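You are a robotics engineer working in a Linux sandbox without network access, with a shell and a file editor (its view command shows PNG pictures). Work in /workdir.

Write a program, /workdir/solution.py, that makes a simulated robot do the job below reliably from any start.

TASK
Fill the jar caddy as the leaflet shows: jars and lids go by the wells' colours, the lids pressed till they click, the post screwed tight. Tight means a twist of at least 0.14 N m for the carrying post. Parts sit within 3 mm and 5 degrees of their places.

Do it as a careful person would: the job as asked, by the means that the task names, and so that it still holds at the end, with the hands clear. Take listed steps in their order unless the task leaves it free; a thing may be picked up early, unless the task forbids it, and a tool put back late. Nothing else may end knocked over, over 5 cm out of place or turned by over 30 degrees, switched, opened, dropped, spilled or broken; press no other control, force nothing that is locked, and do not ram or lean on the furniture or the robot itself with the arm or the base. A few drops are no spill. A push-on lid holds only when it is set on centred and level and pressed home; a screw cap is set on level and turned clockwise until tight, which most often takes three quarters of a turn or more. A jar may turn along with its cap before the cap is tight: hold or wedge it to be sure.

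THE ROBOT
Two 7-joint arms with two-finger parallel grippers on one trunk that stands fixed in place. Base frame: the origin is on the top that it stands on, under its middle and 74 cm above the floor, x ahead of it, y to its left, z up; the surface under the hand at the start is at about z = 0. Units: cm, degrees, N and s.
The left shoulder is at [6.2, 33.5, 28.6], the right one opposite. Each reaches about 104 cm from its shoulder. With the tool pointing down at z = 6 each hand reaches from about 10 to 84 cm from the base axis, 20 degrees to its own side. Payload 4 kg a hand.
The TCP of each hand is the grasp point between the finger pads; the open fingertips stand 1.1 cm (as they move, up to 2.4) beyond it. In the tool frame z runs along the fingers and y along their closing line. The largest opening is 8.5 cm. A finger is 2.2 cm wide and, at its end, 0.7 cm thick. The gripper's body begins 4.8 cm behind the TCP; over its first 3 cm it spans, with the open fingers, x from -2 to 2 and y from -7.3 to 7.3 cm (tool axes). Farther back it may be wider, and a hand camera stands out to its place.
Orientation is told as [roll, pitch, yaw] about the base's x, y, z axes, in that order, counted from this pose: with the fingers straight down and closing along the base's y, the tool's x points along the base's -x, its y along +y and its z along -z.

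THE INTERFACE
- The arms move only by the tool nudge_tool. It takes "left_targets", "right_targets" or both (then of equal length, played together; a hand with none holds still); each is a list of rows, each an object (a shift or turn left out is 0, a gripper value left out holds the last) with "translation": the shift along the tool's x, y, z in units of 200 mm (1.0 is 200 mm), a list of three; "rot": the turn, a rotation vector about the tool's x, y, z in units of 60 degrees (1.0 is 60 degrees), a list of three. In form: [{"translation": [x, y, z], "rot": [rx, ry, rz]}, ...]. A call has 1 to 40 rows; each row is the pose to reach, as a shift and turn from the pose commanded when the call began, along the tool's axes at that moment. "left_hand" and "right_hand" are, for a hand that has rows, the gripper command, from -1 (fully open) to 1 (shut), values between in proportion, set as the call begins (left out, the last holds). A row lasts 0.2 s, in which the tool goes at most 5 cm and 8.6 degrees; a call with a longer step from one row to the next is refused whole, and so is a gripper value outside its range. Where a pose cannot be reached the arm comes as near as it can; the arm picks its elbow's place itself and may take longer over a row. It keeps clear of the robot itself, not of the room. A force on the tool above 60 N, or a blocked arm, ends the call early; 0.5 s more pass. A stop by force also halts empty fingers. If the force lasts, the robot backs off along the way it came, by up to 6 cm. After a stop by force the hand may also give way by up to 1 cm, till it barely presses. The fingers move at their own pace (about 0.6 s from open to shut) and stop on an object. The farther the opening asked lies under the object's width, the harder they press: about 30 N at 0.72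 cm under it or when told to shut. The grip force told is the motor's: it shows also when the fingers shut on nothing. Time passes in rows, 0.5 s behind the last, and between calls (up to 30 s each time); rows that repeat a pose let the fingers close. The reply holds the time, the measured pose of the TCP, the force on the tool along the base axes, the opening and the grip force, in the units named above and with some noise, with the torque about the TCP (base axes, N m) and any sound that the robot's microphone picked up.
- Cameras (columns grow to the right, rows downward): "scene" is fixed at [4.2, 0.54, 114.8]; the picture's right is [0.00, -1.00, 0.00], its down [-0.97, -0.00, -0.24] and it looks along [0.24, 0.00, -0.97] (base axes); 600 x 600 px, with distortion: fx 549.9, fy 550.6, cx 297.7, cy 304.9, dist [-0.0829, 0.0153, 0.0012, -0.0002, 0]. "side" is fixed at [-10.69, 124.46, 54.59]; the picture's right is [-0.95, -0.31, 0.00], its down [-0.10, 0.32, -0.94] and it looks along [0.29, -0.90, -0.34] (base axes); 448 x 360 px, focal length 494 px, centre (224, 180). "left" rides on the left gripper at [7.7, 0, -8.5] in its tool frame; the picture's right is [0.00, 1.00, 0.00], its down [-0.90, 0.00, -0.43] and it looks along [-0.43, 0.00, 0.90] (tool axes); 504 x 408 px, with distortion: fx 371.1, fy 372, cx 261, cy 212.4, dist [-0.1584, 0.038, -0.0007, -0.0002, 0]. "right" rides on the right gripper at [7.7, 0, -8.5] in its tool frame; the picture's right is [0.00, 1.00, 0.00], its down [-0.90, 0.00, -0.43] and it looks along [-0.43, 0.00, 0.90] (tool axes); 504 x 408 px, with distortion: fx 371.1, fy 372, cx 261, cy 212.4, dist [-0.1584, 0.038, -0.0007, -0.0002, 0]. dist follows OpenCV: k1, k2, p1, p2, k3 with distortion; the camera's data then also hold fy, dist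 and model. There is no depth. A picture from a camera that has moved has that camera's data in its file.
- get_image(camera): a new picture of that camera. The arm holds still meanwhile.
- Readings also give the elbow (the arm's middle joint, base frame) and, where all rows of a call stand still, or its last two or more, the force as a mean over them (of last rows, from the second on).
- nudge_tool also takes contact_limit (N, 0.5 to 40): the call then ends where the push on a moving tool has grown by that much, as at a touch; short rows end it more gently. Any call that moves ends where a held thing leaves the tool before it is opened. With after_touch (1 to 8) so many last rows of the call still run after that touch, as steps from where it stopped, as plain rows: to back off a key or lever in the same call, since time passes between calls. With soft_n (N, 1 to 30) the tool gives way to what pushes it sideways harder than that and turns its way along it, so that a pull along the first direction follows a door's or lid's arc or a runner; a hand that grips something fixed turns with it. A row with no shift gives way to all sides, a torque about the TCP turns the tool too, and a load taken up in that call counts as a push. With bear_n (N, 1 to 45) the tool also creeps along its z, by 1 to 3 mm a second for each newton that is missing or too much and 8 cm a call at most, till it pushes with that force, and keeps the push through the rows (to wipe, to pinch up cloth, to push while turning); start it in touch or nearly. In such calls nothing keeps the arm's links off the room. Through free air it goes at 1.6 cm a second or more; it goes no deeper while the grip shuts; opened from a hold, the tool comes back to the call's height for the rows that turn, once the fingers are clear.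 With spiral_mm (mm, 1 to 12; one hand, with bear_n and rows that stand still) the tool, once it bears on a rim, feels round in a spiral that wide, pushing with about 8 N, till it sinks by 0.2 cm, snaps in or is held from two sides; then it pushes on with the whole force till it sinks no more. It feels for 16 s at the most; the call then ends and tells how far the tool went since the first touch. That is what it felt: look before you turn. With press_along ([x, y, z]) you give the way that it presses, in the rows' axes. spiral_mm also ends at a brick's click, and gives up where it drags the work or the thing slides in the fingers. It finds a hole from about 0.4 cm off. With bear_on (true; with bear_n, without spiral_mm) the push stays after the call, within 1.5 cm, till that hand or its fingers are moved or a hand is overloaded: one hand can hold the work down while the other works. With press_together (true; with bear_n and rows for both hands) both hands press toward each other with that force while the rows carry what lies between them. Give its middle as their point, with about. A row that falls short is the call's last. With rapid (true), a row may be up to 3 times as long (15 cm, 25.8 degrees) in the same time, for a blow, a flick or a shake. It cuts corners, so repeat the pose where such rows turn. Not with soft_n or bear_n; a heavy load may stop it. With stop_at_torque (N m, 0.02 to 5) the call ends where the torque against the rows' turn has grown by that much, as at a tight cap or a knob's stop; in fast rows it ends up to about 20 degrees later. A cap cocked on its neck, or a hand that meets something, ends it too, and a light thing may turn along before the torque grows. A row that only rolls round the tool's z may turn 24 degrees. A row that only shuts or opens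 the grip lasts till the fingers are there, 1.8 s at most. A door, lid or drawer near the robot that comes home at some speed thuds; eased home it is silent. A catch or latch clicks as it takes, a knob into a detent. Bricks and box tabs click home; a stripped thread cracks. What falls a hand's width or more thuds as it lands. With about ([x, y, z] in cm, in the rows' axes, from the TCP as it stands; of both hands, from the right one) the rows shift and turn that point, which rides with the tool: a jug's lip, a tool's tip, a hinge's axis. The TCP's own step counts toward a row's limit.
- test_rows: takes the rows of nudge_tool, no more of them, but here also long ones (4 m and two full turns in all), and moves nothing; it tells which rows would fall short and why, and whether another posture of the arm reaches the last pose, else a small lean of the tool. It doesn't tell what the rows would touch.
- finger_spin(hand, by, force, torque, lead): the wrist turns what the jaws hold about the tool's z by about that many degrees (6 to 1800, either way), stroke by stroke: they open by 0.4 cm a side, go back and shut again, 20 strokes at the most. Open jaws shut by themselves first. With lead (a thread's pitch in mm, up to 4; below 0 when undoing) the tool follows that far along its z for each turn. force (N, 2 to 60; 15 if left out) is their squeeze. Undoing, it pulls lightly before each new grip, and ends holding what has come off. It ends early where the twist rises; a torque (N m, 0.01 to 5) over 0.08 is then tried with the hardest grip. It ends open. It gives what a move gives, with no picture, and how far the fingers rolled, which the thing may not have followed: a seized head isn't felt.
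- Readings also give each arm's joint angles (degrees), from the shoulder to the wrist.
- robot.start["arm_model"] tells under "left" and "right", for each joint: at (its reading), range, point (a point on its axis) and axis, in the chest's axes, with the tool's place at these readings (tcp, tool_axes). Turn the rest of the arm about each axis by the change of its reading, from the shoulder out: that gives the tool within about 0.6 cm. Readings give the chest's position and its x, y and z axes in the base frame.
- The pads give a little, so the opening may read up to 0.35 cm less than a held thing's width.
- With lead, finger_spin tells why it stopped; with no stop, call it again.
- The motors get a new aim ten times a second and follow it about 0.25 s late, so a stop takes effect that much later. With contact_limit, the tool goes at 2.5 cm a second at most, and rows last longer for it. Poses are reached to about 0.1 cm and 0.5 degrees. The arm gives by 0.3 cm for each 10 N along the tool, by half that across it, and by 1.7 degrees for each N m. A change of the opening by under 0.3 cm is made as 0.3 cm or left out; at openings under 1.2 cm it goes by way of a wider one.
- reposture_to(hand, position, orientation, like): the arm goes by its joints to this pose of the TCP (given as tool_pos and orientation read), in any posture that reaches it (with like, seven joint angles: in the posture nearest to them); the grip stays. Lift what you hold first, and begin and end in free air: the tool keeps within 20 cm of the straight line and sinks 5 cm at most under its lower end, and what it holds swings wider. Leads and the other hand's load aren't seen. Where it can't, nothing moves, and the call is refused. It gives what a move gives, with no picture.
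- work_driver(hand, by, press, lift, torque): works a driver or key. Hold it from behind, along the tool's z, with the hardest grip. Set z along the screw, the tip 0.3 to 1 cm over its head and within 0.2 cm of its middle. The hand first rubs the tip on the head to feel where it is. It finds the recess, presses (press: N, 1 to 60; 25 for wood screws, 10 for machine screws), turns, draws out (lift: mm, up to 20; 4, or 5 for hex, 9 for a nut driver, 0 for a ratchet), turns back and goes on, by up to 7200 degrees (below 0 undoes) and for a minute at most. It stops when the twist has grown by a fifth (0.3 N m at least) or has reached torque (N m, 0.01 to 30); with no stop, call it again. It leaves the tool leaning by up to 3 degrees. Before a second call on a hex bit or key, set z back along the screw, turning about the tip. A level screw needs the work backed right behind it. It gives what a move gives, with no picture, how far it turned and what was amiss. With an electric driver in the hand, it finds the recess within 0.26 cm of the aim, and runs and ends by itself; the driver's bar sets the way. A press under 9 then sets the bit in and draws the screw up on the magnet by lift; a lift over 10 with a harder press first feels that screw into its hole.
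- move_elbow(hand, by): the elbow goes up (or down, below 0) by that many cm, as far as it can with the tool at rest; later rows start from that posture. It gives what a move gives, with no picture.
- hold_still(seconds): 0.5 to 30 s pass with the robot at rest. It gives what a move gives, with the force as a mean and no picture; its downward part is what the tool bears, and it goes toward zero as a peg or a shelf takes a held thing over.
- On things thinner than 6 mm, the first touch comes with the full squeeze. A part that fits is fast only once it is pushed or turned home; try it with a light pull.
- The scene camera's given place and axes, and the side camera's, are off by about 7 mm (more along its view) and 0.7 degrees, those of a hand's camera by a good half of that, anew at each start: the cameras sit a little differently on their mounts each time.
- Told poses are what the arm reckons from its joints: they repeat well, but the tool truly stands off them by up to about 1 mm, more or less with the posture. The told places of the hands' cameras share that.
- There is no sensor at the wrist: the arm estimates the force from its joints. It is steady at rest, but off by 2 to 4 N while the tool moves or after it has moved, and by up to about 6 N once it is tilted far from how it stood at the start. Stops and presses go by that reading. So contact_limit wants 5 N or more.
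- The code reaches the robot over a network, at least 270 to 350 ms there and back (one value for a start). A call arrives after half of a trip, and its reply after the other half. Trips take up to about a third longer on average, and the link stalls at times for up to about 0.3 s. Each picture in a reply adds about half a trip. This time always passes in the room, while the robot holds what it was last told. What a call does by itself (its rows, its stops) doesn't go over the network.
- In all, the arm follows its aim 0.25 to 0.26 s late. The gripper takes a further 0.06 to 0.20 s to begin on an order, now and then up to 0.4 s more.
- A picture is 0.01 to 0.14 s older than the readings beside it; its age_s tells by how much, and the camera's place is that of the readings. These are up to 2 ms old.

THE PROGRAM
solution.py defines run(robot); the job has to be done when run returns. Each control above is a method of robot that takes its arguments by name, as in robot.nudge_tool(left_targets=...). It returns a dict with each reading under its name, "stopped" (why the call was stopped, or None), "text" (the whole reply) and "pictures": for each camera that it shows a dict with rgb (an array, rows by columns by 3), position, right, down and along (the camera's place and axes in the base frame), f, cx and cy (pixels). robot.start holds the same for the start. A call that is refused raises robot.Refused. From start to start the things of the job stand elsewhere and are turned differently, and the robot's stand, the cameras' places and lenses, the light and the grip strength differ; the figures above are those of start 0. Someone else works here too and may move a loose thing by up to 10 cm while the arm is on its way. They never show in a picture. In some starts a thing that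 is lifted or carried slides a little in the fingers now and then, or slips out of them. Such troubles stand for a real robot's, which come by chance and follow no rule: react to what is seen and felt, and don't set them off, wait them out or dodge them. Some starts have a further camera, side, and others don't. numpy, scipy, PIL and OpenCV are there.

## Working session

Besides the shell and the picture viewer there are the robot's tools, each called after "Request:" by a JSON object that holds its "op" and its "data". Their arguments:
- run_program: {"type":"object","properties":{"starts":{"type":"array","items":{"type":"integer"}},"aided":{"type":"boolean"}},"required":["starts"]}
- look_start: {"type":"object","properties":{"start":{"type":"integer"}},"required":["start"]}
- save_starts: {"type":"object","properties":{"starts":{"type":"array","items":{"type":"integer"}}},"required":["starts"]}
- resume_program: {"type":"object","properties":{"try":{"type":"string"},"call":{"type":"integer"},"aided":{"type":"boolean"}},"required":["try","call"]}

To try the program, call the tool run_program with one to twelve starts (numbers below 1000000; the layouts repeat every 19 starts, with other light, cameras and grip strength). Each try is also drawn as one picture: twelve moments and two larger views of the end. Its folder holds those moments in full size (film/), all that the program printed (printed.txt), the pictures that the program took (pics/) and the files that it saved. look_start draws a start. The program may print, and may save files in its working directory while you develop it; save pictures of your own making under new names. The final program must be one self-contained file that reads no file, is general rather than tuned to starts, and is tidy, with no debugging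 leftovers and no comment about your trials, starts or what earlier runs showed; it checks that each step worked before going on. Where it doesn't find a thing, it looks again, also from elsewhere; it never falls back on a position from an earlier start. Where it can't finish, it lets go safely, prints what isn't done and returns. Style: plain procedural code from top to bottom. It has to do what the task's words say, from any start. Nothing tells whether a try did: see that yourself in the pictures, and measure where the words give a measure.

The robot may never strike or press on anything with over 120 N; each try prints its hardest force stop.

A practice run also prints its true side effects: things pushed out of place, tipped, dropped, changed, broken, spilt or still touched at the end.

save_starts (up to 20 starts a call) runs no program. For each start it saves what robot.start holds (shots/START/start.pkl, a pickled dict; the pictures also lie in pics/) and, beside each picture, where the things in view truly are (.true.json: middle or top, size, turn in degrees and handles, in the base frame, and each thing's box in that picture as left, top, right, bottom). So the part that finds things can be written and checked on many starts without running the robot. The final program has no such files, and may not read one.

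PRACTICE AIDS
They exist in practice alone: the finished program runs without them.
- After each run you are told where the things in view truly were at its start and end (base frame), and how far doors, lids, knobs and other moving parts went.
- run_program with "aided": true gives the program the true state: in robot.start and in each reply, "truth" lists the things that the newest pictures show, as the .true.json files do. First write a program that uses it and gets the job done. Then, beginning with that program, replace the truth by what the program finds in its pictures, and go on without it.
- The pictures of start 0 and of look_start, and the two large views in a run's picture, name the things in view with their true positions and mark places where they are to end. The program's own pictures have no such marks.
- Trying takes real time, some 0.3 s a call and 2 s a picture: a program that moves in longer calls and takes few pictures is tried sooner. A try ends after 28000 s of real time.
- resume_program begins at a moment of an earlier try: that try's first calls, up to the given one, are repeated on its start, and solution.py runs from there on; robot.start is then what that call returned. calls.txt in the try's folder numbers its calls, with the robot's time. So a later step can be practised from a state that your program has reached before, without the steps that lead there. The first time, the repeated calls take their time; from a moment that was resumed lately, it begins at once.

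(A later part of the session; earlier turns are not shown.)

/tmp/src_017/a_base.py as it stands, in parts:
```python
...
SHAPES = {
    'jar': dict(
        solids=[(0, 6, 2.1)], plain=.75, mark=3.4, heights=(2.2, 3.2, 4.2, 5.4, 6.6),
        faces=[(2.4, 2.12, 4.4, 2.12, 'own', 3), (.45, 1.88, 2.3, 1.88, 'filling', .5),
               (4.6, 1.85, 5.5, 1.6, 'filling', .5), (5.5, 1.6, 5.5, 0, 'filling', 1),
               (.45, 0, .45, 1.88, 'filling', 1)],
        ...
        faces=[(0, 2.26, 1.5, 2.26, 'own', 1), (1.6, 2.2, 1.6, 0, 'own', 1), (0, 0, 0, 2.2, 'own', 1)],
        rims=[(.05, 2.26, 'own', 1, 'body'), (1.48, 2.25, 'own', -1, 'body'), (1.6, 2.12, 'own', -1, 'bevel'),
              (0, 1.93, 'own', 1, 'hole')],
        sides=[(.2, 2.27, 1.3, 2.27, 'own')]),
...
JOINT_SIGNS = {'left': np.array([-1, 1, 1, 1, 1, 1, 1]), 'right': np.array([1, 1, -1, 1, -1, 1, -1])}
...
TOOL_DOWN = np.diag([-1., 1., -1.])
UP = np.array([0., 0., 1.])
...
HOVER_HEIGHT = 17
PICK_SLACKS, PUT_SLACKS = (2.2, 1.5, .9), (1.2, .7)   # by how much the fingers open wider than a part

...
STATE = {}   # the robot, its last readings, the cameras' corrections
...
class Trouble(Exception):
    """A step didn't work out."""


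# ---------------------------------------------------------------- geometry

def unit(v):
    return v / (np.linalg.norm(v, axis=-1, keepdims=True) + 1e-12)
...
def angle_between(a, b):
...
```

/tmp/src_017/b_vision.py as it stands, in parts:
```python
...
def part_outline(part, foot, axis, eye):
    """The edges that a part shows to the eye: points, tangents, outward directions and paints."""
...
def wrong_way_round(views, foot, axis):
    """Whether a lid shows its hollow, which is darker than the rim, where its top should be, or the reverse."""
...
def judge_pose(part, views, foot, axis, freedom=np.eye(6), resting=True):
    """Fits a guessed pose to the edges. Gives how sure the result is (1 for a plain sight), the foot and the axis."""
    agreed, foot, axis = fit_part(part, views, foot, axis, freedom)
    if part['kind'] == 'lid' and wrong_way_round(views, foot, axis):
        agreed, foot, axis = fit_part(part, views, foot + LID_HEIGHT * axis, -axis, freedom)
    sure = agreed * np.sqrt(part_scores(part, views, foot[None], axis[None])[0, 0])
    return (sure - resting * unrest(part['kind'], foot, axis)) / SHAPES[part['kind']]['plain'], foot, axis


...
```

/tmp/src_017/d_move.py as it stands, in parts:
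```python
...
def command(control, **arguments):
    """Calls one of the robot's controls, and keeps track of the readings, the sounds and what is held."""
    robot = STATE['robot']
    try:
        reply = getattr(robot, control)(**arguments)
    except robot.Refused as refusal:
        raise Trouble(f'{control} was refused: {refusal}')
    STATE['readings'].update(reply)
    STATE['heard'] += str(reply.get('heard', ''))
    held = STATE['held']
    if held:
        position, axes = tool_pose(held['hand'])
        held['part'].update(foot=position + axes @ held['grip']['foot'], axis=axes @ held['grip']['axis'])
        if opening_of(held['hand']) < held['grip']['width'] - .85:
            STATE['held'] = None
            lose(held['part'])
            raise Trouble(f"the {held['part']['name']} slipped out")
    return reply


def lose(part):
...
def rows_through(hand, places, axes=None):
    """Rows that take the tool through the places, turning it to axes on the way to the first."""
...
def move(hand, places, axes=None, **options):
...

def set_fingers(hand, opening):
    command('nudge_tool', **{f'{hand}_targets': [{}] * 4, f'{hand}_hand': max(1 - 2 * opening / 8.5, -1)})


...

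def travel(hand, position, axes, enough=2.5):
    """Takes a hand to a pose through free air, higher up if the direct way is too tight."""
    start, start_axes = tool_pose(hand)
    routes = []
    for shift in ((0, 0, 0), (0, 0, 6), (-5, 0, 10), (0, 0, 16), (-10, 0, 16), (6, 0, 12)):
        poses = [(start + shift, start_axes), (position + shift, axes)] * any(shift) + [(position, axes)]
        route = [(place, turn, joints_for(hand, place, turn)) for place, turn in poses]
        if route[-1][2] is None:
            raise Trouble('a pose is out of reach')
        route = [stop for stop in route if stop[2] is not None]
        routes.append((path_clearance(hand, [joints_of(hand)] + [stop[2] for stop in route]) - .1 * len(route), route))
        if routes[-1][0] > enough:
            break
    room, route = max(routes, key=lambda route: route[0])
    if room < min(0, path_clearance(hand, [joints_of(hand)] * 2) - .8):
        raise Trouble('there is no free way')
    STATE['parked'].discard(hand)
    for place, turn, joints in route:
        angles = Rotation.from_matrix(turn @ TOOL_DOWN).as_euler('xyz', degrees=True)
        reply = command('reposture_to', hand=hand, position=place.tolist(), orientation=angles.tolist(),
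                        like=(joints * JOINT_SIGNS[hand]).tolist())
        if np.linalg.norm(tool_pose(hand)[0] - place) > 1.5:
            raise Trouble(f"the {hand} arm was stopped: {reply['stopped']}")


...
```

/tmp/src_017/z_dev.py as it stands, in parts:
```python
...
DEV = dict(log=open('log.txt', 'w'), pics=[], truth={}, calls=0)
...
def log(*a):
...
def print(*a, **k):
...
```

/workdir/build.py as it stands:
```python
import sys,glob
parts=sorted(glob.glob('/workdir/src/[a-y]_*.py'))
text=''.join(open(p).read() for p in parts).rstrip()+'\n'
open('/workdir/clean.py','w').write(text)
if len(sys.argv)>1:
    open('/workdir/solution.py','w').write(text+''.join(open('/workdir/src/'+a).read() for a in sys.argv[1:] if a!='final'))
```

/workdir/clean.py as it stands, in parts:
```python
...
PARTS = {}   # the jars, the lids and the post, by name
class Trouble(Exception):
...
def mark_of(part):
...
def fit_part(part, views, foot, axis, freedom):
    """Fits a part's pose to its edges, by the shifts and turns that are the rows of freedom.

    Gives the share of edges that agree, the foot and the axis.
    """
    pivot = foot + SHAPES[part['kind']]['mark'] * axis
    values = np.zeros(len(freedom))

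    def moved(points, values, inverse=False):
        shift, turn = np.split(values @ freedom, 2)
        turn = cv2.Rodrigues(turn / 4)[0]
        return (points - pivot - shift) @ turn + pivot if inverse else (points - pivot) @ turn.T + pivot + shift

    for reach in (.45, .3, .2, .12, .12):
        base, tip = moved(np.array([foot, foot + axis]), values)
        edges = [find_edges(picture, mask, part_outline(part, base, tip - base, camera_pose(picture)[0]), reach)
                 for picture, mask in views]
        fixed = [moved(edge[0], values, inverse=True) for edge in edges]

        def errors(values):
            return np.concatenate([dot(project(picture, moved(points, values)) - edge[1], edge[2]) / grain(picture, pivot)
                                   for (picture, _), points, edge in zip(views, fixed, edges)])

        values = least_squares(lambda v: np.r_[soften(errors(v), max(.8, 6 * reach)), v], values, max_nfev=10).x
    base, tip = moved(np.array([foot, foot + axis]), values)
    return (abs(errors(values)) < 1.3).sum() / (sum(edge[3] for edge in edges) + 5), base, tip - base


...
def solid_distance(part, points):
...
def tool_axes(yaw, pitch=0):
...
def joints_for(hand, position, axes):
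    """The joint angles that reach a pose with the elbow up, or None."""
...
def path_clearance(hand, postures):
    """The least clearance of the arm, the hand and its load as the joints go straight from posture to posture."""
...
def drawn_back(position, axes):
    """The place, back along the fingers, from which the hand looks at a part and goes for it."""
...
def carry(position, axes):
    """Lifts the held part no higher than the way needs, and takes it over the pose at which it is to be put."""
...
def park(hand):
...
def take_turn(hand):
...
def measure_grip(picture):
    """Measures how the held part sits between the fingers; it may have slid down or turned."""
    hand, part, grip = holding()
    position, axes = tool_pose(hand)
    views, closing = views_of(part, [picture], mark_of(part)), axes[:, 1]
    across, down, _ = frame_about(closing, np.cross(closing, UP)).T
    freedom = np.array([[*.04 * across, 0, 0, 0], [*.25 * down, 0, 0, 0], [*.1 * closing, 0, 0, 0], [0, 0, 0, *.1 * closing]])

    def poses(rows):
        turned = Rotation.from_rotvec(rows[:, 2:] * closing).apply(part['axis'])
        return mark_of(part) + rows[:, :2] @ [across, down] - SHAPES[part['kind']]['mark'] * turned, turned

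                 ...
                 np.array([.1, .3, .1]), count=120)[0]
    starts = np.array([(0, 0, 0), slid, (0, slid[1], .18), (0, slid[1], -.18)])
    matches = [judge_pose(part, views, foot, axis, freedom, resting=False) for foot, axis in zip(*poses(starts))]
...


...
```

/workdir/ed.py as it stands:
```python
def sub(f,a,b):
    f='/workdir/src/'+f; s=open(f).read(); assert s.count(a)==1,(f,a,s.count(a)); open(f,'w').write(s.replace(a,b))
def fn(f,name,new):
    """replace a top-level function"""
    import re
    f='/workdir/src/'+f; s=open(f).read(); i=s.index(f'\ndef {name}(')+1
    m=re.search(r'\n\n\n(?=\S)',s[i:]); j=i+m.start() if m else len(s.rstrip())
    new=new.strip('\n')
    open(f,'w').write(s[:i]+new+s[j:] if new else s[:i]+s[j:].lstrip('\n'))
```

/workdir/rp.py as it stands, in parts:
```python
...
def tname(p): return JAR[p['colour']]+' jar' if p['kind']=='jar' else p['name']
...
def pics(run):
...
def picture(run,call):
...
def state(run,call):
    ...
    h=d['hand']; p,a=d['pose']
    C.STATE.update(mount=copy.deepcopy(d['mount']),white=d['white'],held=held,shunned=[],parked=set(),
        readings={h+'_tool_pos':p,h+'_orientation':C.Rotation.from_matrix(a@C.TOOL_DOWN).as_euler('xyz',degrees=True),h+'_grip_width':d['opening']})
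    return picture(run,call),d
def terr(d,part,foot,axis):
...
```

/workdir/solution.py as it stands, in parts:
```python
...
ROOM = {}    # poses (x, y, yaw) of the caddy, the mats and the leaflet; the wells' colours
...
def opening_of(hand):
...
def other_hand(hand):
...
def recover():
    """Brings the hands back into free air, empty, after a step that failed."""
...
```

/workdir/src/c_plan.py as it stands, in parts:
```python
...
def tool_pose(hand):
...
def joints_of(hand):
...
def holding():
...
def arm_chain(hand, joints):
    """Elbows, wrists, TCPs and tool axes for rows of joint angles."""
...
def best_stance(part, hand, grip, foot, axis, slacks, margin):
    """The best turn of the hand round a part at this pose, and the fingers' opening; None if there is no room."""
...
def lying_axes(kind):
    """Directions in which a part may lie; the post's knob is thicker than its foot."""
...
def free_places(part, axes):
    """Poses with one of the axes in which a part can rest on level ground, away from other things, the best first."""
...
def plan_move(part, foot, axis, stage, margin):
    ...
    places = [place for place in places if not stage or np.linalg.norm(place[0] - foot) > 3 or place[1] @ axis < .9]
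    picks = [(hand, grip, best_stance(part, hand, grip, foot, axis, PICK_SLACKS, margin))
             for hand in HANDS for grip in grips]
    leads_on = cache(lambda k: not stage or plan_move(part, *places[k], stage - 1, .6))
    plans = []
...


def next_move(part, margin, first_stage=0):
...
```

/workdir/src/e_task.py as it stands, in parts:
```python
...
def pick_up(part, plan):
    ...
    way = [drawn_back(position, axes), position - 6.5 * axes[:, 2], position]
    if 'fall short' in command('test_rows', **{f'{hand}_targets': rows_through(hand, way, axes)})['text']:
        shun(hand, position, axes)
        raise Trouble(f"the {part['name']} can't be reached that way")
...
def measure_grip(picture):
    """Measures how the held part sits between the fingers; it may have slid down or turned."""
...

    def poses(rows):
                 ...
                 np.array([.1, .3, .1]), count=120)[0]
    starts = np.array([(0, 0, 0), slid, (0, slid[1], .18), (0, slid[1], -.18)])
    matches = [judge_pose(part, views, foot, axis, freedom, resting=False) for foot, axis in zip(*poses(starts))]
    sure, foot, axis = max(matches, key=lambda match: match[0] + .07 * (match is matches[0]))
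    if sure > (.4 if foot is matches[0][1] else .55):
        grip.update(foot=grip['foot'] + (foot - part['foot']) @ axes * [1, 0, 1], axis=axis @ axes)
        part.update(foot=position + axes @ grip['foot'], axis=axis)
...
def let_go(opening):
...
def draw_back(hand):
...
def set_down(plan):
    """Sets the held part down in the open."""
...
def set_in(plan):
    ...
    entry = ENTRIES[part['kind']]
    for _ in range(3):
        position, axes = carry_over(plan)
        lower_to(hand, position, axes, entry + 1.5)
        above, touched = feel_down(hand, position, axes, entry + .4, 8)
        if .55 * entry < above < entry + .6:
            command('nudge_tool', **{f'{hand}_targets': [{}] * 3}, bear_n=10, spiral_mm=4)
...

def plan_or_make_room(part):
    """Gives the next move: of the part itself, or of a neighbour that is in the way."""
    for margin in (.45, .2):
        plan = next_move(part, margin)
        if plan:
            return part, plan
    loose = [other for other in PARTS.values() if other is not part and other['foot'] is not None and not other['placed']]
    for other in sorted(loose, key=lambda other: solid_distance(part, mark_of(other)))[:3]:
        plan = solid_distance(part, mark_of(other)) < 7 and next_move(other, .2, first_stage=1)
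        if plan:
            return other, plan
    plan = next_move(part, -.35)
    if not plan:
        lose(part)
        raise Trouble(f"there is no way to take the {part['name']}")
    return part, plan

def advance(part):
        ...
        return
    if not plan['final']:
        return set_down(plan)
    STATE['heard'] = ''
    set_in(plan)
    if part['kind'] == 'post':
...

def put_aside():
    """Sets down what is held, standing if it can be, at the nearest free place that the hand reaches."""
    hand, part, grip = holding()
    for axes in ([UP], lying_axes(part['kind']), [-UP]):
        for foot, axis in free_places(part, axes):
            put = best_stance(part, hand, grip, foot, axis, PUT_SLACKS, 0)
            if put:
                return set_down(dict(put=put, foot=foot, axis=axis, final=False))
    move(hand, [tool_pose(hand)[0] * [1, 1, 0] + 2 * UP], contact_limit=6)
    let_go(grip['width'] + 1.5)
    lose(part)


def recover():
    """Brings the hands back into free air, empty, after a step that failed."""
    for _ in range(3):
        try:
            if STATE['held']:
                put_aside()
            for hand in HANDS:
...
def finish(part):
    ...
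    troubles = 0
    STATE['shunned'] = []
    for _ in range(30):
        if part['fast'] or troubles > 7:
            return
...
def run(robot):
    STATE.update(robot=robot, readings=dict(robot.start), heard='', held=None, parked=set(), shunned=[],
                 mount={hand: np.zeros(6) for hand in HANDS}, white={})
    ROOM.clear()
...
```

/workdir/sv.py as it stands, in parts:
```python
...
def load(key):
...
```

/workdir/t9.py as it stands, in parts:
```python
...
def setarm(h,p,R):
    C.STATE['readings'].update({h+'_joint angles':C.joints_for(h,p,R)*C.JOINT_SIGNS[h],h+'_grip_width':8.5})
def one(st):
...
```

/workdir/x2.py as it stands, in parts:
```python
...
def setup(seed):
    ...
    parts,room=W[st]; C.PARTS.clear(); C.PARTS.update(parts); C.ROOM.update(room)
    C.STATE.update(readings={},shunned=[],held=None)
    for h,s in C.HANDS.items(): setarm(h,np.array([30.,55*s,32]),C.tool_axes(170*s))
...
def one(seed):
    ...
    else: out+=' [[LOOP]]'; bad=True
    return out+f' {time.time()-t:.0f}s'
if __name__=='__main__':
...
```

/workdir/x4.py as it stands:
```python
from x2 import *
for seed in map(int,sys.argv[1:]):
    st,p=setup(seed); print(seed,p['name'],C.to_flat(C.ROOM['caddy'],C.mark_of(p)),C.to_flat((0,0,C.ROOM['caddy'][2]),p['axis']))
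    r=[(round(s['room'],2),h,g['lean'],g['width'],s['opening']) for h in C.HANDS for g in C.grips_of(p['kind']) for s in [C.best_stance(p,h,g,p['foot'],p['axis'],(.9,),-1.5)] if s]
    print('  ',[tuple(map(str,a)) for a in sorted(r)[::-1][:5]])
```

View /workdir/v/a.png

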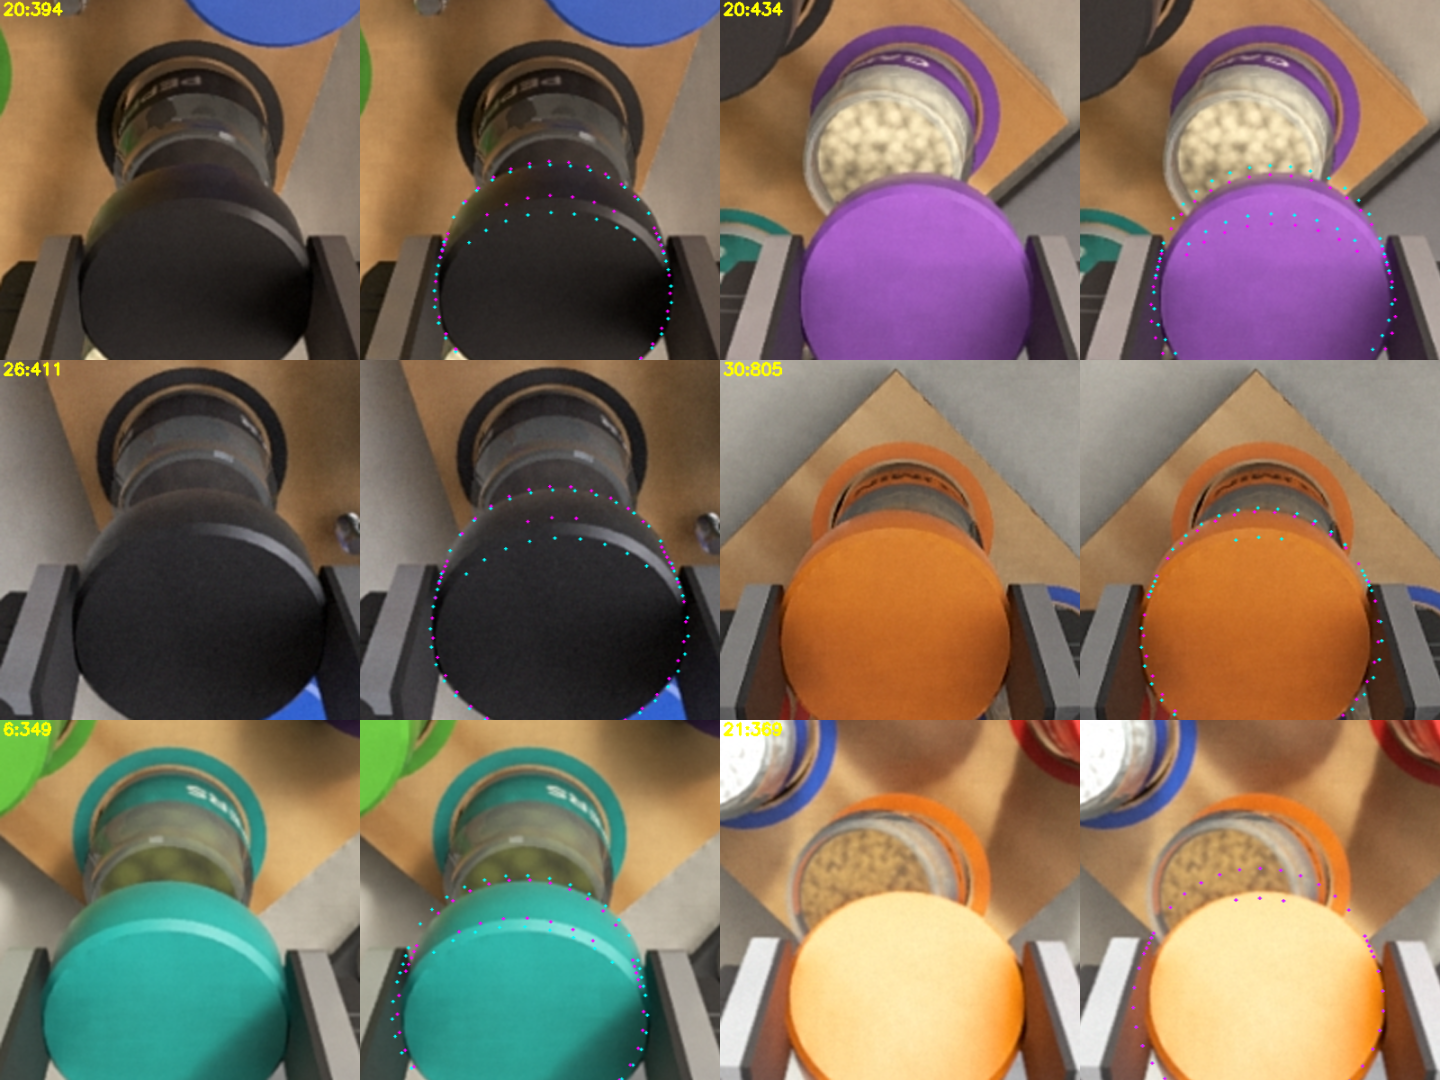

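```bash
cd /workdir; cat > /tmp/e3.py <<'E'
import sys; sys.path.insert(0,'/workdir')
from ed import *
sub('a_base.py','''    """A step didn't work out."""
''','''    """A step didn't work out."""


class Refusal(Trouble):
    """The robot refused a call, and nothing moved."""
''')
sub('d_move.py',"raise Trouble(f'{control} was refused: {refusal}')","raise Refusal(f'{control} was refused: {refusal}')")
sub('d_move.py','''def set_fingers(''','''def can_move(hand, places, axes):
    return 'fall short' not in command('test_rows', **{f'{hand}_targets': rows_through(hand, places, axes)})['text']


def set_fingers(''')
sub('d_move.py','''def travel(hand''','''def swing(hand, position, axes, joints):
    """Takes an arm by its joints to a pose; where that is refused, the tool goes the same way by rows."""
    angles = Rotation.from_matrix(axes @ TOOL_DOWN).as_euler('xyz', degrees=True)
    try:
        command('reposture_to', hand=hand, position=position.tolist(), orientation=angles.tolist(),
                like=(joints * JOINT_SIGNS[hand]).tolist())
    except Refusal:
        way = np.linspace(joints_of(hand), joints, 2 + int(abs(joints - joints_of(hand)).max() / 35))[1:]
        for place, turn in zip(*arm_chain(hand, way)[2:]):
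            if not can_move(hand, [place], turn) or move(hand, [place], turn)['stopped']:
                break
    reached, reached_axes = tool_pose(hand)
    if np.linalg.norm(reached - position) > 1.5 or np.trace(axes.T @ reached_axes) < 2.95:
        raise Trouble(f"the {hand} arm didn't get there")


def travel(hand''')
sub('d_move.py','''    for place, turn, joints in route:
        angles = Rotation.from_matrix(turn @ TOOL_DOWN).as_euler('xyz', degrees=True)
        reply = command('reposture_to', hand=hand, position=place.tolist(), orientation=angles.tolist(),
                        like=(joints * JOINT_SIGNS[hand]).tolist())
        if np.linalg.norm(tool_pose(hand)[0] - place) > 1.5:
            raise Trouble(f"the {hand} arm was stopped: {reply['stopped']}")
''','''    for stop in route:
        swing(hand, *stop)
''')
sub('e_task.py',"""    if 'fall short' in command('test_rows', **{f'{hand}_targets': rows_through(hand, way, axes)})['text']:
""","""    if not can_move(hand, way, axes):
""")
fn('e_task.py','put_aside','''
def put_aside():
    """Sets down what is held, standing if it can be, at the nearest free place that the hand reaches."""
    hand, part, grip = holding()
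    for axes in ([UP], lying_axes(part['kind']), [-UP]):
        for foot, axis in free_places(part, axes):
            put = best_stance(part, hand, grip, foot, axis, PUT_SLACKS, 0)
            if put:
                return set_down(dict(put=put, foot=foot, axis=axis, final=False))
    put_down_here()


def put_down_here():
    """Lowers what is held till it touches something, and lets go of it."""
    hand, part, grip = holding()
    move(hand, [tool_pose(hand)[0] * [1, 1, 0] + 2 * UP], contact_limit=6)
    let_go(grip['width'] + 1.5)
    lose(part)
''')
sub('e_task.py','''    for _ in range(3):
        try:
            if STATE['held']:
                put_aside()
''','''    for unload in [put_aside] * 3 + [put_down_here] * 2:
        try:
            if STATE['held']:
                unload()
''')
sub('e_task.py',"if part['fast'] or troubles > 7:","if part['fast'] or troubles > 9 or STATE['held']:")
sub('e_task.py',"""    plan = next_move(part, -.35)
""","""    plan = next_move(part, -.35) or next_move(part, -.8)
""")
sub('c_plan.py',"""    picks = [(hand, grip, best_stance(part, hand, grip, foot, axis, PICK_SLACKS, margin))
             for hand in HANDS for grip in grips]
""","""    slacks = PICK_SLACKS if margin > 0 else TIGHT_SLACKS
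    picks = [(hand, grip, best_stance(part, hand, grip, foot, axis, slacks, margin)) for hand in HANDS for grip in grips]
""")
sub('a_base.py',"PICK_SLACKS, PUT_SLACKS = (2.2, 1.5, .9), (1.2, .7)   # by how much the fingers open wider than a part","# By how much the fingers open wider than a part: to take it, to take it from a tight place, and to let go.\nPICK_SLACKS, TIGHT_SLACKS, PUT_SLACKS = (2.2, 1.5, .9), (.9, .5), (1.2, .7)")
E
python /tmp/e3.py; wc -l /tmp/x2b.txt; grep "\[\[" /tmp/x2b.txt | cut -c1-200
cat > w9.py <<'E'
from rp import *
import importlib
def mg(pic,p):
    f,a,g=p['foot'],p['axis'],dict(C.STATE['held']['grip'])
    pos,ax=C.tool_pose(pic['hand']); C.STATE['held']['grip'].update(foot=(f-pos)@ax,axis=a@ax)
    C.measure_grip(pic); r=(p['foot'],p['axis']); p.update(foot=f,axis=a); return r
PERT=((0,0),(.4,0),(.3,12),(.3,25))
def one(run):
    out=[]
    for c,d in list(pics(run).items()):
        if not d['held'] or d['held']['hand']!=d['hand'] or d['held']['part']['kind']!='lid' or d['held']['part']['axis'][2]<.8: continue
        if run=='015_start1' and c>350 or run=='015_start2' and c>280 or run=='016_start30' and c>1000: continue
        pic,d=state(run,c); p=C.STATE['held']['part']; t=d['truth'].get(tname(p))
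        if not t: continue
        x,y,z=d['pose'][1].T; f0,a0=p['foot'],p['axis']; E=[]
        for dz,an in PERT:
            R=C.Rotation.from_rotvec(np.radians(an)*y*(1 if len(out)%2 else -1)); piv=f0+C.SHAPES[p['kind']]['mark']*a0
            p['foot']=piv+R.apply(f0-piv)+dz*C.UP; p['axis']=R.apply(a0)
            f,a=mg(pic,p); E.append([*(terr(d,p,f,a)@d['pose'][1]),abs(C.angle_between(a,C.UP)-t['tilt'])])
        out.append((f"{run[4:]}:{c}:{p['colour']}",np.array(E)))
    return out
if __name__=='__main__':
    from multiprocessing import Pool
    R=sum(Pool(2).map(one,[f'015_start{k}' for k in range(1,7)]+[f'016_start{k}' for k in (20,21,26,30,4,6)],1),[])
    A=np.array([r[1] for r in R]); print(len(A))
    for i,pe in enumerate(PERT): print(pe,'mean',A[:,i].mean(0)[[0,2,3]],'p90',np.percentile(abs(A[:,i]),90,axis=0)[[0,2,3]],'max',abs(A[:,i]).max(0)[[0,2,3]],'n>5',(A[:,i,3]>5).sum(),'n>10',(A[:,i,3]>10).sum())
    print([(n,int(e[0,3])) for n,e in R if e[0,3]>5])
E
python build.py; export OMP_NUM_THREADS=1 OPENBLAS_NUM_THREADS=1; time python w9.py
```

```text
64 /tmp/x2b.txt
143 st31 post L[ 2.  -0.1  5.3] tilt 83 leaf -19.3: [[NO WAY]] 7s
92
(0, 0) mean [ 0.01 -0.01  1.24] p90 [0.14 0.15 1.98] max [ 0.24  0.41 16.08] n>5 5 n>10 1
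(0.4, 0) mean [ 0.01 -0.02  1.56] p90 [0.15 0.16 2.  ] max [ 0.31  0.46 32.63] n>5 5 n>10 2
(0.3, 12) mean [-0.04  0.07  3.33] p90 [0.16 0.24 9.93] max [ 0.23  0.56 21.38] n>5 21 n>10 9
(0.3, 25) mean [-0.04  0.11  7.43] p90 [ 0.18  0.32 24.52] max [ 0.42  0.48 59.35] n>5 31 n>10 25
[('start20:394:black', 8), ('start20:434:purple', 16), ('start21:287:yellow', 5), ('start26:411:black', 8), ('start6:349:teal', 7)]
real	1m19.703s
user	1m16.381s
sys	0m0.625s
```

```bash
cd /workdir; cat > w10.py <<'E'
import w9,sys,inspect
from rp import *
V=sys.argv[1]
if 'A' in V: C.SHAPES['lid']['rims'].append((1.48,2.25,'own',-1,'bevel'))
src=inspect.getsource(C.fit_part)
if 'C' in V: src=src.replace("/ (sum(edge[3] for edge in edges) + 5)","/ (.5*sum(edge[3] for edge in edges) + 18)")
exec(src,C.__dict__)
src=inspect.getsource(C.measure_grip)
if 'B' in V: src=src.replace("(0, slid[1], .18), (0, slid[1], -.18)]","*[(0, d, t) for d in (0, slid[1]) for t in (-.42,-.2,0,.2,.42)]]")
exec(src,C.__dict__)
if __name__=='__main__':
    from multiprocessing import Pool
    R=sum(Pool(2).map(w9.one,[f'015_start{k}' for k in range(1,7)]+[f'016_start{k}' for k in (20,21,26,30,4,6)],1),[])
    A=np.array([r[1] for r in R]); print(V,len(A))
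    for i,pe in enumerate(w9.PERT): print(pe,'mean',A[:,i].mean(0)[[0,2,3]],'p90',np.percentile(abs(A[:,i]),90,axis=0)[[0,2,3]],'max',abs(A[:,i]).max(0)[[0,2,3]],'n>5',(A[:,i,3]>5).sum(),'n>10',(A[:,i,3]>10).sum())
    print([(n,int(e[0,3])) for n,e in R if e[0,3]>5])
E
export OMP_NUM_THREADS=1 OPENBLAS_NUM_THREADS=1; for v in A AB ABC; do python w10.py $v; done
```

```text
A 92
(0, 0) mean [ 0.01 -0.01  1.41] p90 [0.14 0.14 1.67] max [ 0.24  0.3  33.94] n>5 3 n>10 1
(0.4, 0) mean [ 0.01 -0.01  1.23] p90 [0.15 0.15 1.66] max [ 0.33  0.46 19.08] n>5 2 n>10 1
(0.3, 12) mean [-0.03  0.06  5.05] p90 [ 0.18  0.24 11.38] max [  0.34   0.52 176.1 ] n>5 15 n>10 13
(0.3, 25) mean [-0.04  0.12  8.12] p90 [ 0.19  0.32 24.8 ] max [ 0.36  1.1  61.96] n>5 29 n>10 28
[('start20:434:purple', 33), ('start20:440:purple', 5), ('start26:411:black', 8)]
AB 92
(0, 0) mean [ 0.01 -0.    1.16] p90 [0.15 0.13 1.67] max [ 0.24  0.24 10.17] n>5 3 n>10 1
(0.4, 0) mean [ 0.01 -0.01  1.22] p90 [0.15 0.14 1.65] max [ 0.25  0.46 19.08] n>5 2 n>10 2
(0.3, 12) mean [-0.02  0.05  5.07] p90 [ 0.17  0.24 11.05] max [  0.34   0.36 176.1 ] n>5 16 n>10 13
(0.3, 25) mean [-0.02  0.06  4.12] p90 [ 0.17  0.26 13.31] max [ 0.36  1.1  49.02] n>5 12 n>10 12
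[('start20:434:purple', 6), ('start20:440:purple', 7), ('start26:411:black', 10)]
ABC 92
(0, 0) mean [ 0.01 -0.01  1.  ] p90 [0.14 0.14 1.66] max [0.24 0.23 5.48] n>5 1 n>10 0
(0.4, 0) mean [ 0.02 -0.01  0.97] p90 [0.15 0.14 1.65] max [0.33 0.3  5.41] n>5 1 n>10 0
(0.3, 12) mean [-0.02  0.03  3.49] p90 [0.17 0.22 2.44] max [  0.34   0.36 176.1 ] n>5 5 n>10 4
(0.3, 25) mean [-0.03  0.04  1.73] p90 [0.18 0.2  2.25] max [ 0.36  0.36 25.2 ] n>5 2 n>10 2
[('start20:434:purple', 5)]
```

```bash
cd /workdir; cat > /tmp/e4.py <<'E'
import sys; sys.path.insert(0,'/workdir')
from ed import *
sub('a_base.py',"""        rims=[(.05, 2.26, 'own', 1, 'body'), (1.48, 2.25, 'own', -1, 'body'), (1.6, 2.12, 'own', -1, 'bevel'),
              (0, 1.93, 'own', 1, 'hole')],""","""        rims=[(.05, 2.26, 'own', 1, 'body'), (1.48, 2.25, 'own', -1, 'body'), (0, 1.93, 'own', 1, 'hole'),
              (1.48, 2.25, 'own', -1, 'bevel'), (1.6, 2.12, 'own', -1, 'bevel')],""")
sub('b_vision.py',"    if part['kind'] == 'lid' and wrong_way_round(","    if resting and part['kind'] == 'lid' and wrong_way_round(")
sub('e_task.py',"""    starts = np.array([(0, 0, 0), slid, (0, slid[1], .18), (0, slid[1], -.18)])
    matches = [judge_pose(part, views, foot, axis, freedom, resting=False) for foot, axis in zip(*poses(starts))]
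    sure, foot, axis = max(matches, key=lambda match: match[0] + .07 * (match is matches[0]))
    if sure > (.4 if foot is matches[0][1] else .55):
""","""    starts = np.array([(0, sunk, turn) for sunk in (0, slid[1]) for turn in (0, -.2, .2, -.42, .42)] + [slid])
    matches = [judge_pose(part, views, foot, axis, freedom, resting=False) for foot, axis in zip(*poses(starts))]
    counts = np.array([len(part_outline(part, foot, axis, picture['eye'])[0]) for _, foot, axis in matches])
    merits = np.array([match[0] for match in matches]) * np.sqrt(counts / counts[0]) + .07 * (starts == 0).all(1)
    sure, foot, axis = matches[merits.argmax()]
    if sure > (.55 if merits.argmax() else .4):
""")
E
python /tmp/e4.py; python build.py; export OMP_NUM_THREADS=1 OPENBLAS_NUM_THREADS=1; python w9.py; python w8.py; wc -l /tmp/x2b.txt; grep "\[\[" /tmp/x2b.txt | cut -c1-200
```

```text
92
(0, 0) mean [ 0.01 -0.01  1.11] p90 [0.14 0.14 1.67] max [ 0.24  0.24 10.17] n>5 2 n>10 1
(0.4, 0) mean [ 0.02 -0.02  1.07] p90 [0.15 0.15 1.65] max [ 0.25  0.46 10.17] n>5 2 n>10 1
(0.3, 12) mean [-0.02  0.03  1.71] p90 [0.17 0.22 2.44] max [ 0.34  0.36 12.2 ] n>5 5 n>10 4
(0.3, 25) mean [-0.03  0.04  1.72] p90 [0.17 0.2  2.2 ] max [ 0.36  0.36 25.2 ] n>5 2 n>10 2
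[('start20:434:purple', 5), ('start26:411:black', 10)]
jar 50
(0, 0) 0 mean [ 0.04 -0.02  0.4   1.  ] p90 [0.12 0.11 0.74] max [0.22 0.21 1.84]
(0.4, 0) 0 mean [ 0.04 -0.03  0.36  1.  ] p90 [0.13 0.11 0.64] max [0.22 0.26 1.18]
(0.9, 0) 0 mean [ 0.04 -0.01  0.55  1.  ] p90 [0.12 0.12 1.49] max [0.22 0.24 1.87]
(0.3, 12) 0 mean [ 0.03 -0.01  0.62  1.  ] p90 [0.11 0.11 0.92] max [0.22 0.21 6.07]
(0.5, 25) 0 mean [ 0.03 -0.03  0.7   1.  ] p90 [0.12 0.09 0.75] max [ 0.17  0.75 14.07]
lid 44
(0, 0) 0 mean [ 0.02 -0.    0.78  1.  ] p90 [0.13 0.09 1.33] max [0.15 0.15 1.68]
(0.4, 0) 0 mean [ 0.02 -0.01  0.76  1.  ] p90 [0.13 0.1  1.31] max [0.15 0.14 1.66]
(0.9, 0) 0 mean [-0.    0.02  0.96  1.  ] p90 [0.14 0.12 1.8 ] max [0.2  0.15 2.23]
(0.3, 12) 0 mean [-0.02  0.04  1.1   1.  ] p90 [0.11 0.13 2.  ] max [0.14 0.23 2.55]
(0.5, 25) 0 mean [-0.02  0.05  1.18  1.  ] p90 [0.14 0.17 2.06] max [0.2  0.23 3.1 ]
224 /tmp/x2b.txt
143 st31 post L[ 2.  -0.1  5.3] tilt 83 leaf -19.3: [[NO WAY]] 7s
281 st36 yellow lid L[0.  0.9 5. ] tilt 33 leaf -16.8: [[NO WAY]] 56s
282 st37 blue lid L[23.1 39.8  2.3] tilt 90 leaf -41.3: [[NO WAY]] 10s
305 st21 blue jar L[7.4 0.1 5.2] tilt 90 leaf -16.5: [[NO WAY]] 19s
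319 st36 post L[ 2.  -0.   5.3] tilt 84 leaf -16.0: [[NO WAY]] 11s
```

```bash
cd /workdir; export OMP_NUM_THREADS=1 OPENBLAS_NUM_THREADS=1; pkill -f "x2.py 120"; python x2.py 143 281 282 305 319 32 41 59; python x4.py 143 282 305 319; grep -c "(-" /tmp/x2b.txt; awk '{print NF-9}' /tmp/x2b.txt | sort -n | uniq -c; grep "jar[lr]\|lid[lr]\|post[lr]" /tmp/x2b.txt | cut -c1-200
```

```text
143 st31 post L[ 2.  -0.1  5.3] tilt 83 leaf -19.3: l-55U(-0.6) r0F(12.2) 8s
281 st36 yellow lid L[0.  0.9 5. ] tilt 33 leaf -16.8: l12F(-0.6) 28s
282 st37 blue lid L[23.1 39.8  2.3] tilt 90 leaf -41.3: r-122L(-0.8) l58U(3.6) l-12F(1.1) 14s
305 st21 blue jar L[7.4 0.1 5.2] tilt 90 leaf -16.5: l90L(-0.3) l62U(1.5) l-12F(4.3) 14s
319 st36 post L[ 2.  -0.   5.3] tilt 84 leaf -16.0: r-45U(-0.6) l0F(6.9) 8s
32 st34 purple lid L[-0.9 -0.   5. ] tilt 33 leaf -13.5: r0F(-0.4) 45s
41 st23 teal lid L[-1.1 -1.2  5.4] tilt 90 leaf -16.2: l90L(-0.6) l58U(0.9) l-12F(1.1) 17s
59 st22 black lid L[-0.7 -6.8  5.4] tilt 90 leaf -9.9: l58U(-0.7) l0F(1.3) 22s
143 post [ 2.033 -0.115  5.29 ] [0.993 0.04  0.115]
   [('-0.65', 'left', '-55', '1.2', '2.1'), ('-0.75', 'right', '90', '1.2', '2.1'), ('-0.75', 'right', '-90', '1.2', '2.1'), ('-0.75', 'left', '90', '1.2', '2.1'), ('-0.75', 'left', '-90', '1.2', '2.1')]
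282 blue lid [23.076 39.815  2.253] [0.97  0.245 0.   ]
   [('-0.92', 'right', '122', '4.5', '5.4'), ('-0.92', 'right', '-122', '4.5', '5.4'), ('-0.92', 'left', '-122', '4.5', '5.4'), ('-1.24', 'right', '58', '4.5', '5.4'), ('-1.24', 'right', '-58', '4.5', '5.4')]
305 blue jar [7.398 0.065 5.156] [-0.72  -0.694  0.   ]
   [('-0.45', 'right', '90', '6', '6.9'), ('-0.45', 'right', '90', '6', '6.9'), ('-0.45', 'left', '90', '6', '6.9'), ('-0.46', 'left', '90', '6', '6.9'), ('-0.48', 'right', '90', '6', '6.9')]
319 post [ 2.008 -0.017  5.281] [0.986 0.124 0.113]
   [('-0.74', 'right', '-55', '1.2', '2.1'), ('-0.79', 'right', '90', '1.2', '2.1'), ('-0.79', 'right', '-90', '1.2', '2.1'), ('-0.79', 'left', '90', '1.2', '2.1'), ('-0.79', 'left', '-90', '1.2', '2.1')]
6
      1 3
     86 4
     61 5
     56 6
     25 7
      2 8
234 st26 red lid L[-14.2   3.7   2.3] tilt 90 leaf -19.3: black lidr0U(1.3) r-122L(0.5) l58U(1.2) l-12F(1.1) 47s
284 st48 orange jar L[-10.   28.8   2.5] tilt 81 leaf -38.1: purple jarl-22U(2.6) l-35F(0.7) 17s
```

```bash
cd /workdir; cat > /tmp/e5.py <<'E'
import sys; sys.path.insert(0,'/workdir')
from ed import *
fn('e_task.py','plan_or_make_room','''
def plan_or_make_room(part):
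    """Gives the next move: of the part itself, or of a neighbour that is in the way."""
    plan = next_move(part, .45) or next_move(part, .2)
    loose = [other for other in PARTS.values() if other is not part and other['foot'] is not None
             and not other['placed'] and other['name'] not in STATE['moved']]
    for other in sorted(loose, key=lambda other: solid_distance(part, mark_of(other)))[:3]:
        aside = not plan and solid_distance(part, mark_of(other)) < 7 and next_move(other, .2, first_stage=1)
        if aside:
            return other, aside
    plan = plan or next_move(part, -.35) or next_move(part, -.8)
    if not plan:
        lose(part)
        raise Trouble(f"there is no way to take the {part['name']}")
    return part, plan
''')
sub('e_task.py',"""    if not plan['final']:
        return set_down(plan)
""","""    if not plan['final']:
        STATE['moved'].append(mover['name'])
        return set_down(plan)
""")
sub('e_task.py',"    STATE['shunned'] = []\n","    STATE.update(shunned=[], moved=[])\n")
sub('e_task.py',"parked=set(), shunned=[],\n","parked=set(), shunned=[], moved=[],\n")
E
python /tmp/e5.py; python build.py; sed -i 's/shunned=\[\],held=None/shunned=[],moved=[],parked=set(C.HANDS),held=None/' x2.py t9.py; sed -i 's/shunned=\[\],parked/shunned=[],moved=[],parked/' rp.py
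cat > x6.py <<'E'
"""kinematic mock of whole moves"""
from x2 import *
def put(h,p,R,j=None):
    j=C.joints_for(h,p,R) if j is None else j
    if j is None: j=C.joints_of(h)
    C.STATE['readings'].update({h+'_joint angles':j*C.JOINT_SIGNS[h],h+'_tool_pos':p,h+'_orientation':C.Rotation.from_matrix(R@C.TOOL_DOWN).as_euler('xyz',degrees=True)})
LOG=[]
def swing(h,p,R,j): LOG.append(C.path_clearance(h,[C.joints_of(h),j])); put(h,p,R,j)
C.swing=swing
C.move=lambda h,pl,axes=None,**k: put(h,pl[-1],C.tool_pose(h)[1] if axes is None else axes)
C.set_fingers=lambda h,o: C.STATE['readings'].update({h+'_grip_width':o})
def one(seed):
    st,p=setup(seed); t=time.time(); out=f"{seed} st{st} {p['name']}:"
    for h,s in C.HANDS.items(): put(h,np.array([30.,55*s,32]),C.tool_axes(170*s))
    for k in range(7):
        try: m,pl=C.plan_or_make_room(p)
        except C.Trouble as e: out+=' [[NO WAY]]'; break
        h=pl['hand']; out+=f" {h[0]}{pl['grip']['lean']}"; LOG.clear(); step='park'
        try:
            C.take_turn(h); C.set_fingers(h,pl['pick']['opening']); step='go'
            C.travel(h,C.drawn_back(pl['pick']['position'],pl['pick']['axes']),pl['pick']['axes'])
            C.move(h,[pl['pick']['position']]); C.set_fingers(h,pl['grip']['width']); C.STATE['held']=dict(hand=h,part=m,grip=pl['grip']); step='carry'
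            C.carry(pl['put']['position'],pl['put']['axes']); out+=f"<{min(LOG):.1f} z{C.tool_pose(h)[0][2]:.0f}>"
        except C.Trouble as e: out+=f'[[{step}: {e}]]'
        put(h,pl['put']['position'],pl['put']['axes']); C.let_go(pl['put']['opening']) if C.STATE['held'] else None; C.draw_back(h)
        m.update(foot=pl['foot'],axis=pl['axis'],placed=pl['final']); C.STATE['moved'].append(m['name'])
        if p['placed']: break
    try: C.park(h)
    except C.Trouble as e: out+=f'[[end: {e}]]'
    return out+f' {time.time()-t:.0f}s'
if __name__=='__main__':
    from multiprocessing import Pool
    a=sys.argv[1:]; seeds=range(*map(int,a[0].split(':'))) if ':' in a[0] else map(int,a)
    for o in Pool(2).imap(one,seeds): print(o,flush=True)
E
export OMP_NUM_THREADS=1 OPENBLAS_NUM_THREADS=1; timeout 570 python x6.py 120:330 > /tmp/x6.txt; wc -l /tmp/x6.txt; grep "\[\[\|<-\|<0\.[0-5]" /tmp/x6.txt
```

```text
185 /tmp/x6.txt
143 st31 post: l-55<0.5 z21> l0<2.2 z21> 8s
204 st35 blue lid: l146<0.4 z18> l58<3.5 z10> r0<1.9 z12> 20s
282 st37 blue lid: r-122<-0.6 z18> r58<2.6 z7> r0<2.1 z12> 13s
```

```bash
cd /workdir; cat > resume.py <<'E'
"""resume.py RUN CALL [extra hooks]: builds a solution.py that goes on from a logged picture"""
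import sys,pickle,base64,subprocess
run,call=sys.argv[1],int(sys.argv[2])
subprocess.run(['python','build.py','z_dev.py']+sys.argv[3:])
d=[p for p in pickle.load(open(f'runs/{run}/pics.pkl','rb')) if p['call']==call][0]
blob=base64.b64encode(pickle.dumps({k:d[k] for k in ('PARTS','ROOM','mount','white','held')})).decode()
open('solution.py','a').write(f'''

def survey():
    import base64
    d=pickle.loads(base64.b64decode('{blob}'))
    PARTS.clear(); PARTS.update(d['PARTS']); ROOM.update(d['ROOM']); STATE.update(mount=d['mount'],white=d['white'])
    STATE['readings'].update(STATE['robot'].hold_still(seconds=.5))
    if d['held']:
        STATE['held']=dict(d['held'],part=PARTS[d['held']['part']['name']])
        recover()
''')
E
cat >> src/z_dev.py <<'E'
_travel0 = travel
def travel(hand, position, axes, enough=2.5):
    try: return _travel0(hand, position, axes, enough)
    except Trouble as e:
        if 'slipped' not in str(e):
            log('TRAVEL', e, hand, 'joints', joints_of(hand), 'other', joints_of(other_hand(hand)), 'from', tool_pose(hand)[0], 'to', position, joints_for(hand, position, axes), 'w', opening_of(hand))
            DEV['pics'][-1].setdefault('fails', []).append((hand, position, axes, {k: v for k, v in STATE['readings'].items() if k.startswith(('left', 'right'))}, copy.deepcopy(PARTS))) if DEV['pics'] else None
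        raise
E
python resume.py 016_start4 446; sed -n 443,450p runs/016_start4/calls.txt
```

```text
443 1121.8 s get_image
444 1129.7 s nudge_tool
445 1138.2 s reposture_to
446 1138.5 s get_image
447 1139.2 s test_rows
448 1141.2 s nudge_tool
449 1144.6 s nudge_tool
450 1146.6 s nudge_tool
```

Request:
{"op": "resume_program", "data": {"try": "016_start4", "call": 446, "aided": true}}

```text
start 4: the program ran to its end; ended at 1698 s after 192 calls; force stops 0; side effects: none; picture: runs/019_start4/film.png
truly, at the start (base frame, cm): jar caddy middle [31.9, 2.5, 2.3], turned -75.0 degrees; caper jar middle [32.3, 38.1, 3.8], turned 94.0 degrees; pistachio jar middle [38.8, 30.9, 3.8], turned -162.0 degrees; lemon zest jar middle [22.9, 43.4, 3.8], turned 79.0 degrees; chilli jar middle [28.0, 21.4, 3.8], turned -83.0 degrees; garlic jar middle [4.1, 23.4, 3.0], turned -16.0 degrees; pepper jar middle [41.0, 23.7, 3.8], turned -90.0 degrees; salt jar middle [30.3, 30.8, 3.8], turned 23.0 degrees; cumin jar middle [18.7, 22.2, 3.8], turned 176.0 degrees; teal lid middle [31.9, -38.2, 1.6], turned 33.0 degrees; green lid middle [17.1, -39.1, 1.4], turned -44.0 degrees; yellow lid middle [40.9, -28.6, 1.6], turned 87.0 degrees; red lid middle [16.6, -22.0, 1.3], turned 11.0 degrees; purple lid middle [42.1, -18.8, 1.6], turned -108.0 degrees; black lid middle [33.3, -21.3, 1.6], turned -6.0 degrees; blue lid middle [22.9, -27.8, 1.6], turned 87.0 degrees
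truly, at the end (base frame, cm): jar caddy middle [31.9, 2.5, 2.3], turned -75.0 degrees; caper jar middle [33.4, 12.9, 4.3], turned 39.0 degrees; pistachio jar middle [35.0, 6.7, 4.3], turned 153.0 degrees; lemon zest jar middle [36.7, 0.6, 4.3], turned -163.0 degrees; chilli jar middle [38.4, -5.6, 4.3], turned -58.0 degrees; garlic jar middle [25.4, 10.9, 4.3], turned 58.0 degrees; pepper jar middle [27.1, 4.7, 4.3], turned -133.0 degrees; salt jar middle [28.7, -1.5, 4.3], turned 45.0 degrees; cumin jar middle [30.4, -7.7, 4.3], turned 146.0 degrees; teal lid middle [33.4, 12.9, 7.1], turned 128.0 degrees; green lid middle [35.0, 6.7, 7.1], turned 42.0 degrees; yellow lid middle [36.7, 0.6, 7.1], turned 117.0 degrees; red lid middle [38.4, -5.6, 7.1], turned 23.0 degrees; purple lid middle [25.4, 10.9, 7.1], turned -63.0 degrees; black lid middle [27.1, 4.7, 7.1], turned 24.0 degrees; blue lid middle [28.7, -1.5, 7.1], turned 147.0 degrees
The caddy is filled.
```

```bash
cd /workdir; cut -c1-200 runs/019_start4/log.txt | grep -v "caddy\|track"
```

```text
8 1172.0   inspected
8 1172.0 PLAN orange lid right -134 to [ 38.5  -28.48   3.04] [0. 1. 0.] from [ 40.73 -24.11   2.4 ] [ 0.  0. -1.] room 1.1/6.7 0.8
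16 1201.8   carry from [ 40.98 -25.08   3.55]
18 1203.0 !! reposture_to reposture_to was refused: it found no way there; nothing moved None
29 1216.3   held z 7.5 [-0.08  0.   -0.09] 0.1 w 4.51 
31 1222.8   feel 0.07 True [-1.4, -2.3, 1.1]
33 1226.9 PLAN orange lid right -46 to [ 38.5  -27.68   0.8 ] [0. 0. 1.] from [ 38.5  -28.44   3.04] [0. 1. 0.] room 1.7/6.7 1.1
40 1247.5   carry from [ 38.53 -25.54   4.05]
43 1258.4   held z 8.4 [0.02 0.   0.04] 2.0 w 4.51 
45 1265.0   feel 0.06 True [-1.1, -2.1, 1.2]
47 1269.1 PLAN orange lid right 0 final from [ 38.48 -27.79   0.8 ] [0. 0. 1.] room 1.3/6.7 1.4
54 1282.9   carry from [ 38.49 -27.65   3.41]
57 1287.1   held z 12.4 [0.   0.   0.04] 1.1 w 4.49 
59 1293.8   feel 0.02 True [-1.3, -2.2, 2.8]
63 1301.9   feel 0.09 True [-1.4, -3.1, 1.9]
64 1304.3    nudge_tool {'bear_n': 45} snap None [30.41, -7.7, 10.24] [-7.6, -10.8, 43.7]  
68 1308.7 PLAN blue lid right -22 final from [ 22.96 -27.72   0.8 ] [0. 0. 1.] room 1.1/6.7 1.7
75 1321.9   carry from [ 23.18 -27.78   3.62]
78 1326.3   held z 12.6 [-0.01  0.    0.01] 1.1 w 4.51 err [0.03 0.08 0.03] tilt 1/0
80 1333.0   feel 0.10 True [-2.4, -1.9, 2.3]
84 1341.7   feel 0.07 True [-2.4, -2.6, 1.2]
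85 1344.1    nudge_tool {'bear_n': 45} snap None [28.86, -1.44, 10.23] [-7.5, -10.3, 45.3]  
89 1348.5 PLAN black lid right -12 final from [ 33.33 -21.21   0.8 ] [0. 0. 1.] room 1.1/6.7 1.7
96 1361.0   carry from [ 33.43 -20.93   3.53]
99 1365.3   held z 13.0 [-0.05  0.   -0.09] 0.3 w 4.56 err [0.02 0.08 0.07] tilt 1/0
101 1371.9   feel 0.19 True [-2.3, -0.7, 2.0]
105 1380.5   feel 0.10 True [-1.4, -1.5, 1.6]
106 1382.9    nudge_tool {'bear_n': 45} snap None [27.15, 4.84, 10.24] [-5.6, -10.4, 44.5]  
110 1387.3 PLAN purple lid right 0 final from [ 42.15 -18.7    0.8 ] [0. 0. 1.] room 1.3/6.7 1.7
117 1400.4   carry from [ 42.21 -18.77   3.45]
120 1405.3   held z 12.9 [-0.03  0.   -0.02] 0.6 w 4.56 err [-0.04  0.12  0.09] tilt 1/0
122 1411.9   feel 0.12 True [-0.2, -1.6, 2.3]
126 1420.5   feel 0.09 True [-1.1, -0.5, 0.9]
127 1423.0    nudge_tool {'bear_n': 45} snap None [25.61, 10.94, 10.22] [-5.3, -13.9, 46.0]  
138 1456.6   inspected
138 1456.6 PLAN post right -55 to [ 35.5  -21.68   0.8 ] [0. 0. 1.] from [ 39.32 -37.88   1.93] [ 0.39 -0.92 -0.02] room 0.8/3.4 3.8
146 1479.1   carry from [ 41.64 -43.89   3.29]
148 1480.3 !! reposture_to reposture_to was refused: it found no way there; nothing moved None
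159 1493.7   held z 10.7 [ 0.09  0.   -0.08] 0.7 w 1.15 
161 1500.1   feel 0.01 True [0.0, -0.6, 1.4]
163 1504.2 PLAN post right 0 final from [ 35.49 -21.75   0.8 ] [0. 0. 1.] room 8.9/5.6 4.1
170 1517.3   carry from [ 35.59 -21.65  11.58]
173 1521.6   held z 21.0 [ 0.03  0.   -0.05] 0.2 w 3.44 
175 1527.8   feel 0.15 True [-0.2, -1.6, 1.9]
176 1594.1    finger_spin {'hand': 'right', 'by': 1800, 'force': 20, 'torque': 0.25, 'lead': 1.25} None None [31.88, 2.52, 14.1] [-1.1, -2.0, 1.5] [0.49, 0.05, 0.01] 930.0
177 1648.2    finger_spin {'hand': 'right', 'by': 1800, 'force': 20, 'torque': 0.25, 'lead': 1.25} None the twist at the wrist rose to the torque asked for [31.83, 2.63, 13.97] [-0.9, -1.0, 1.2] [0.26
181 1656.7   feel 0.09 True [-1.6, -0.9, 1.6]
190 1691.9   inspected
191 1697.7 END cpu 20
```

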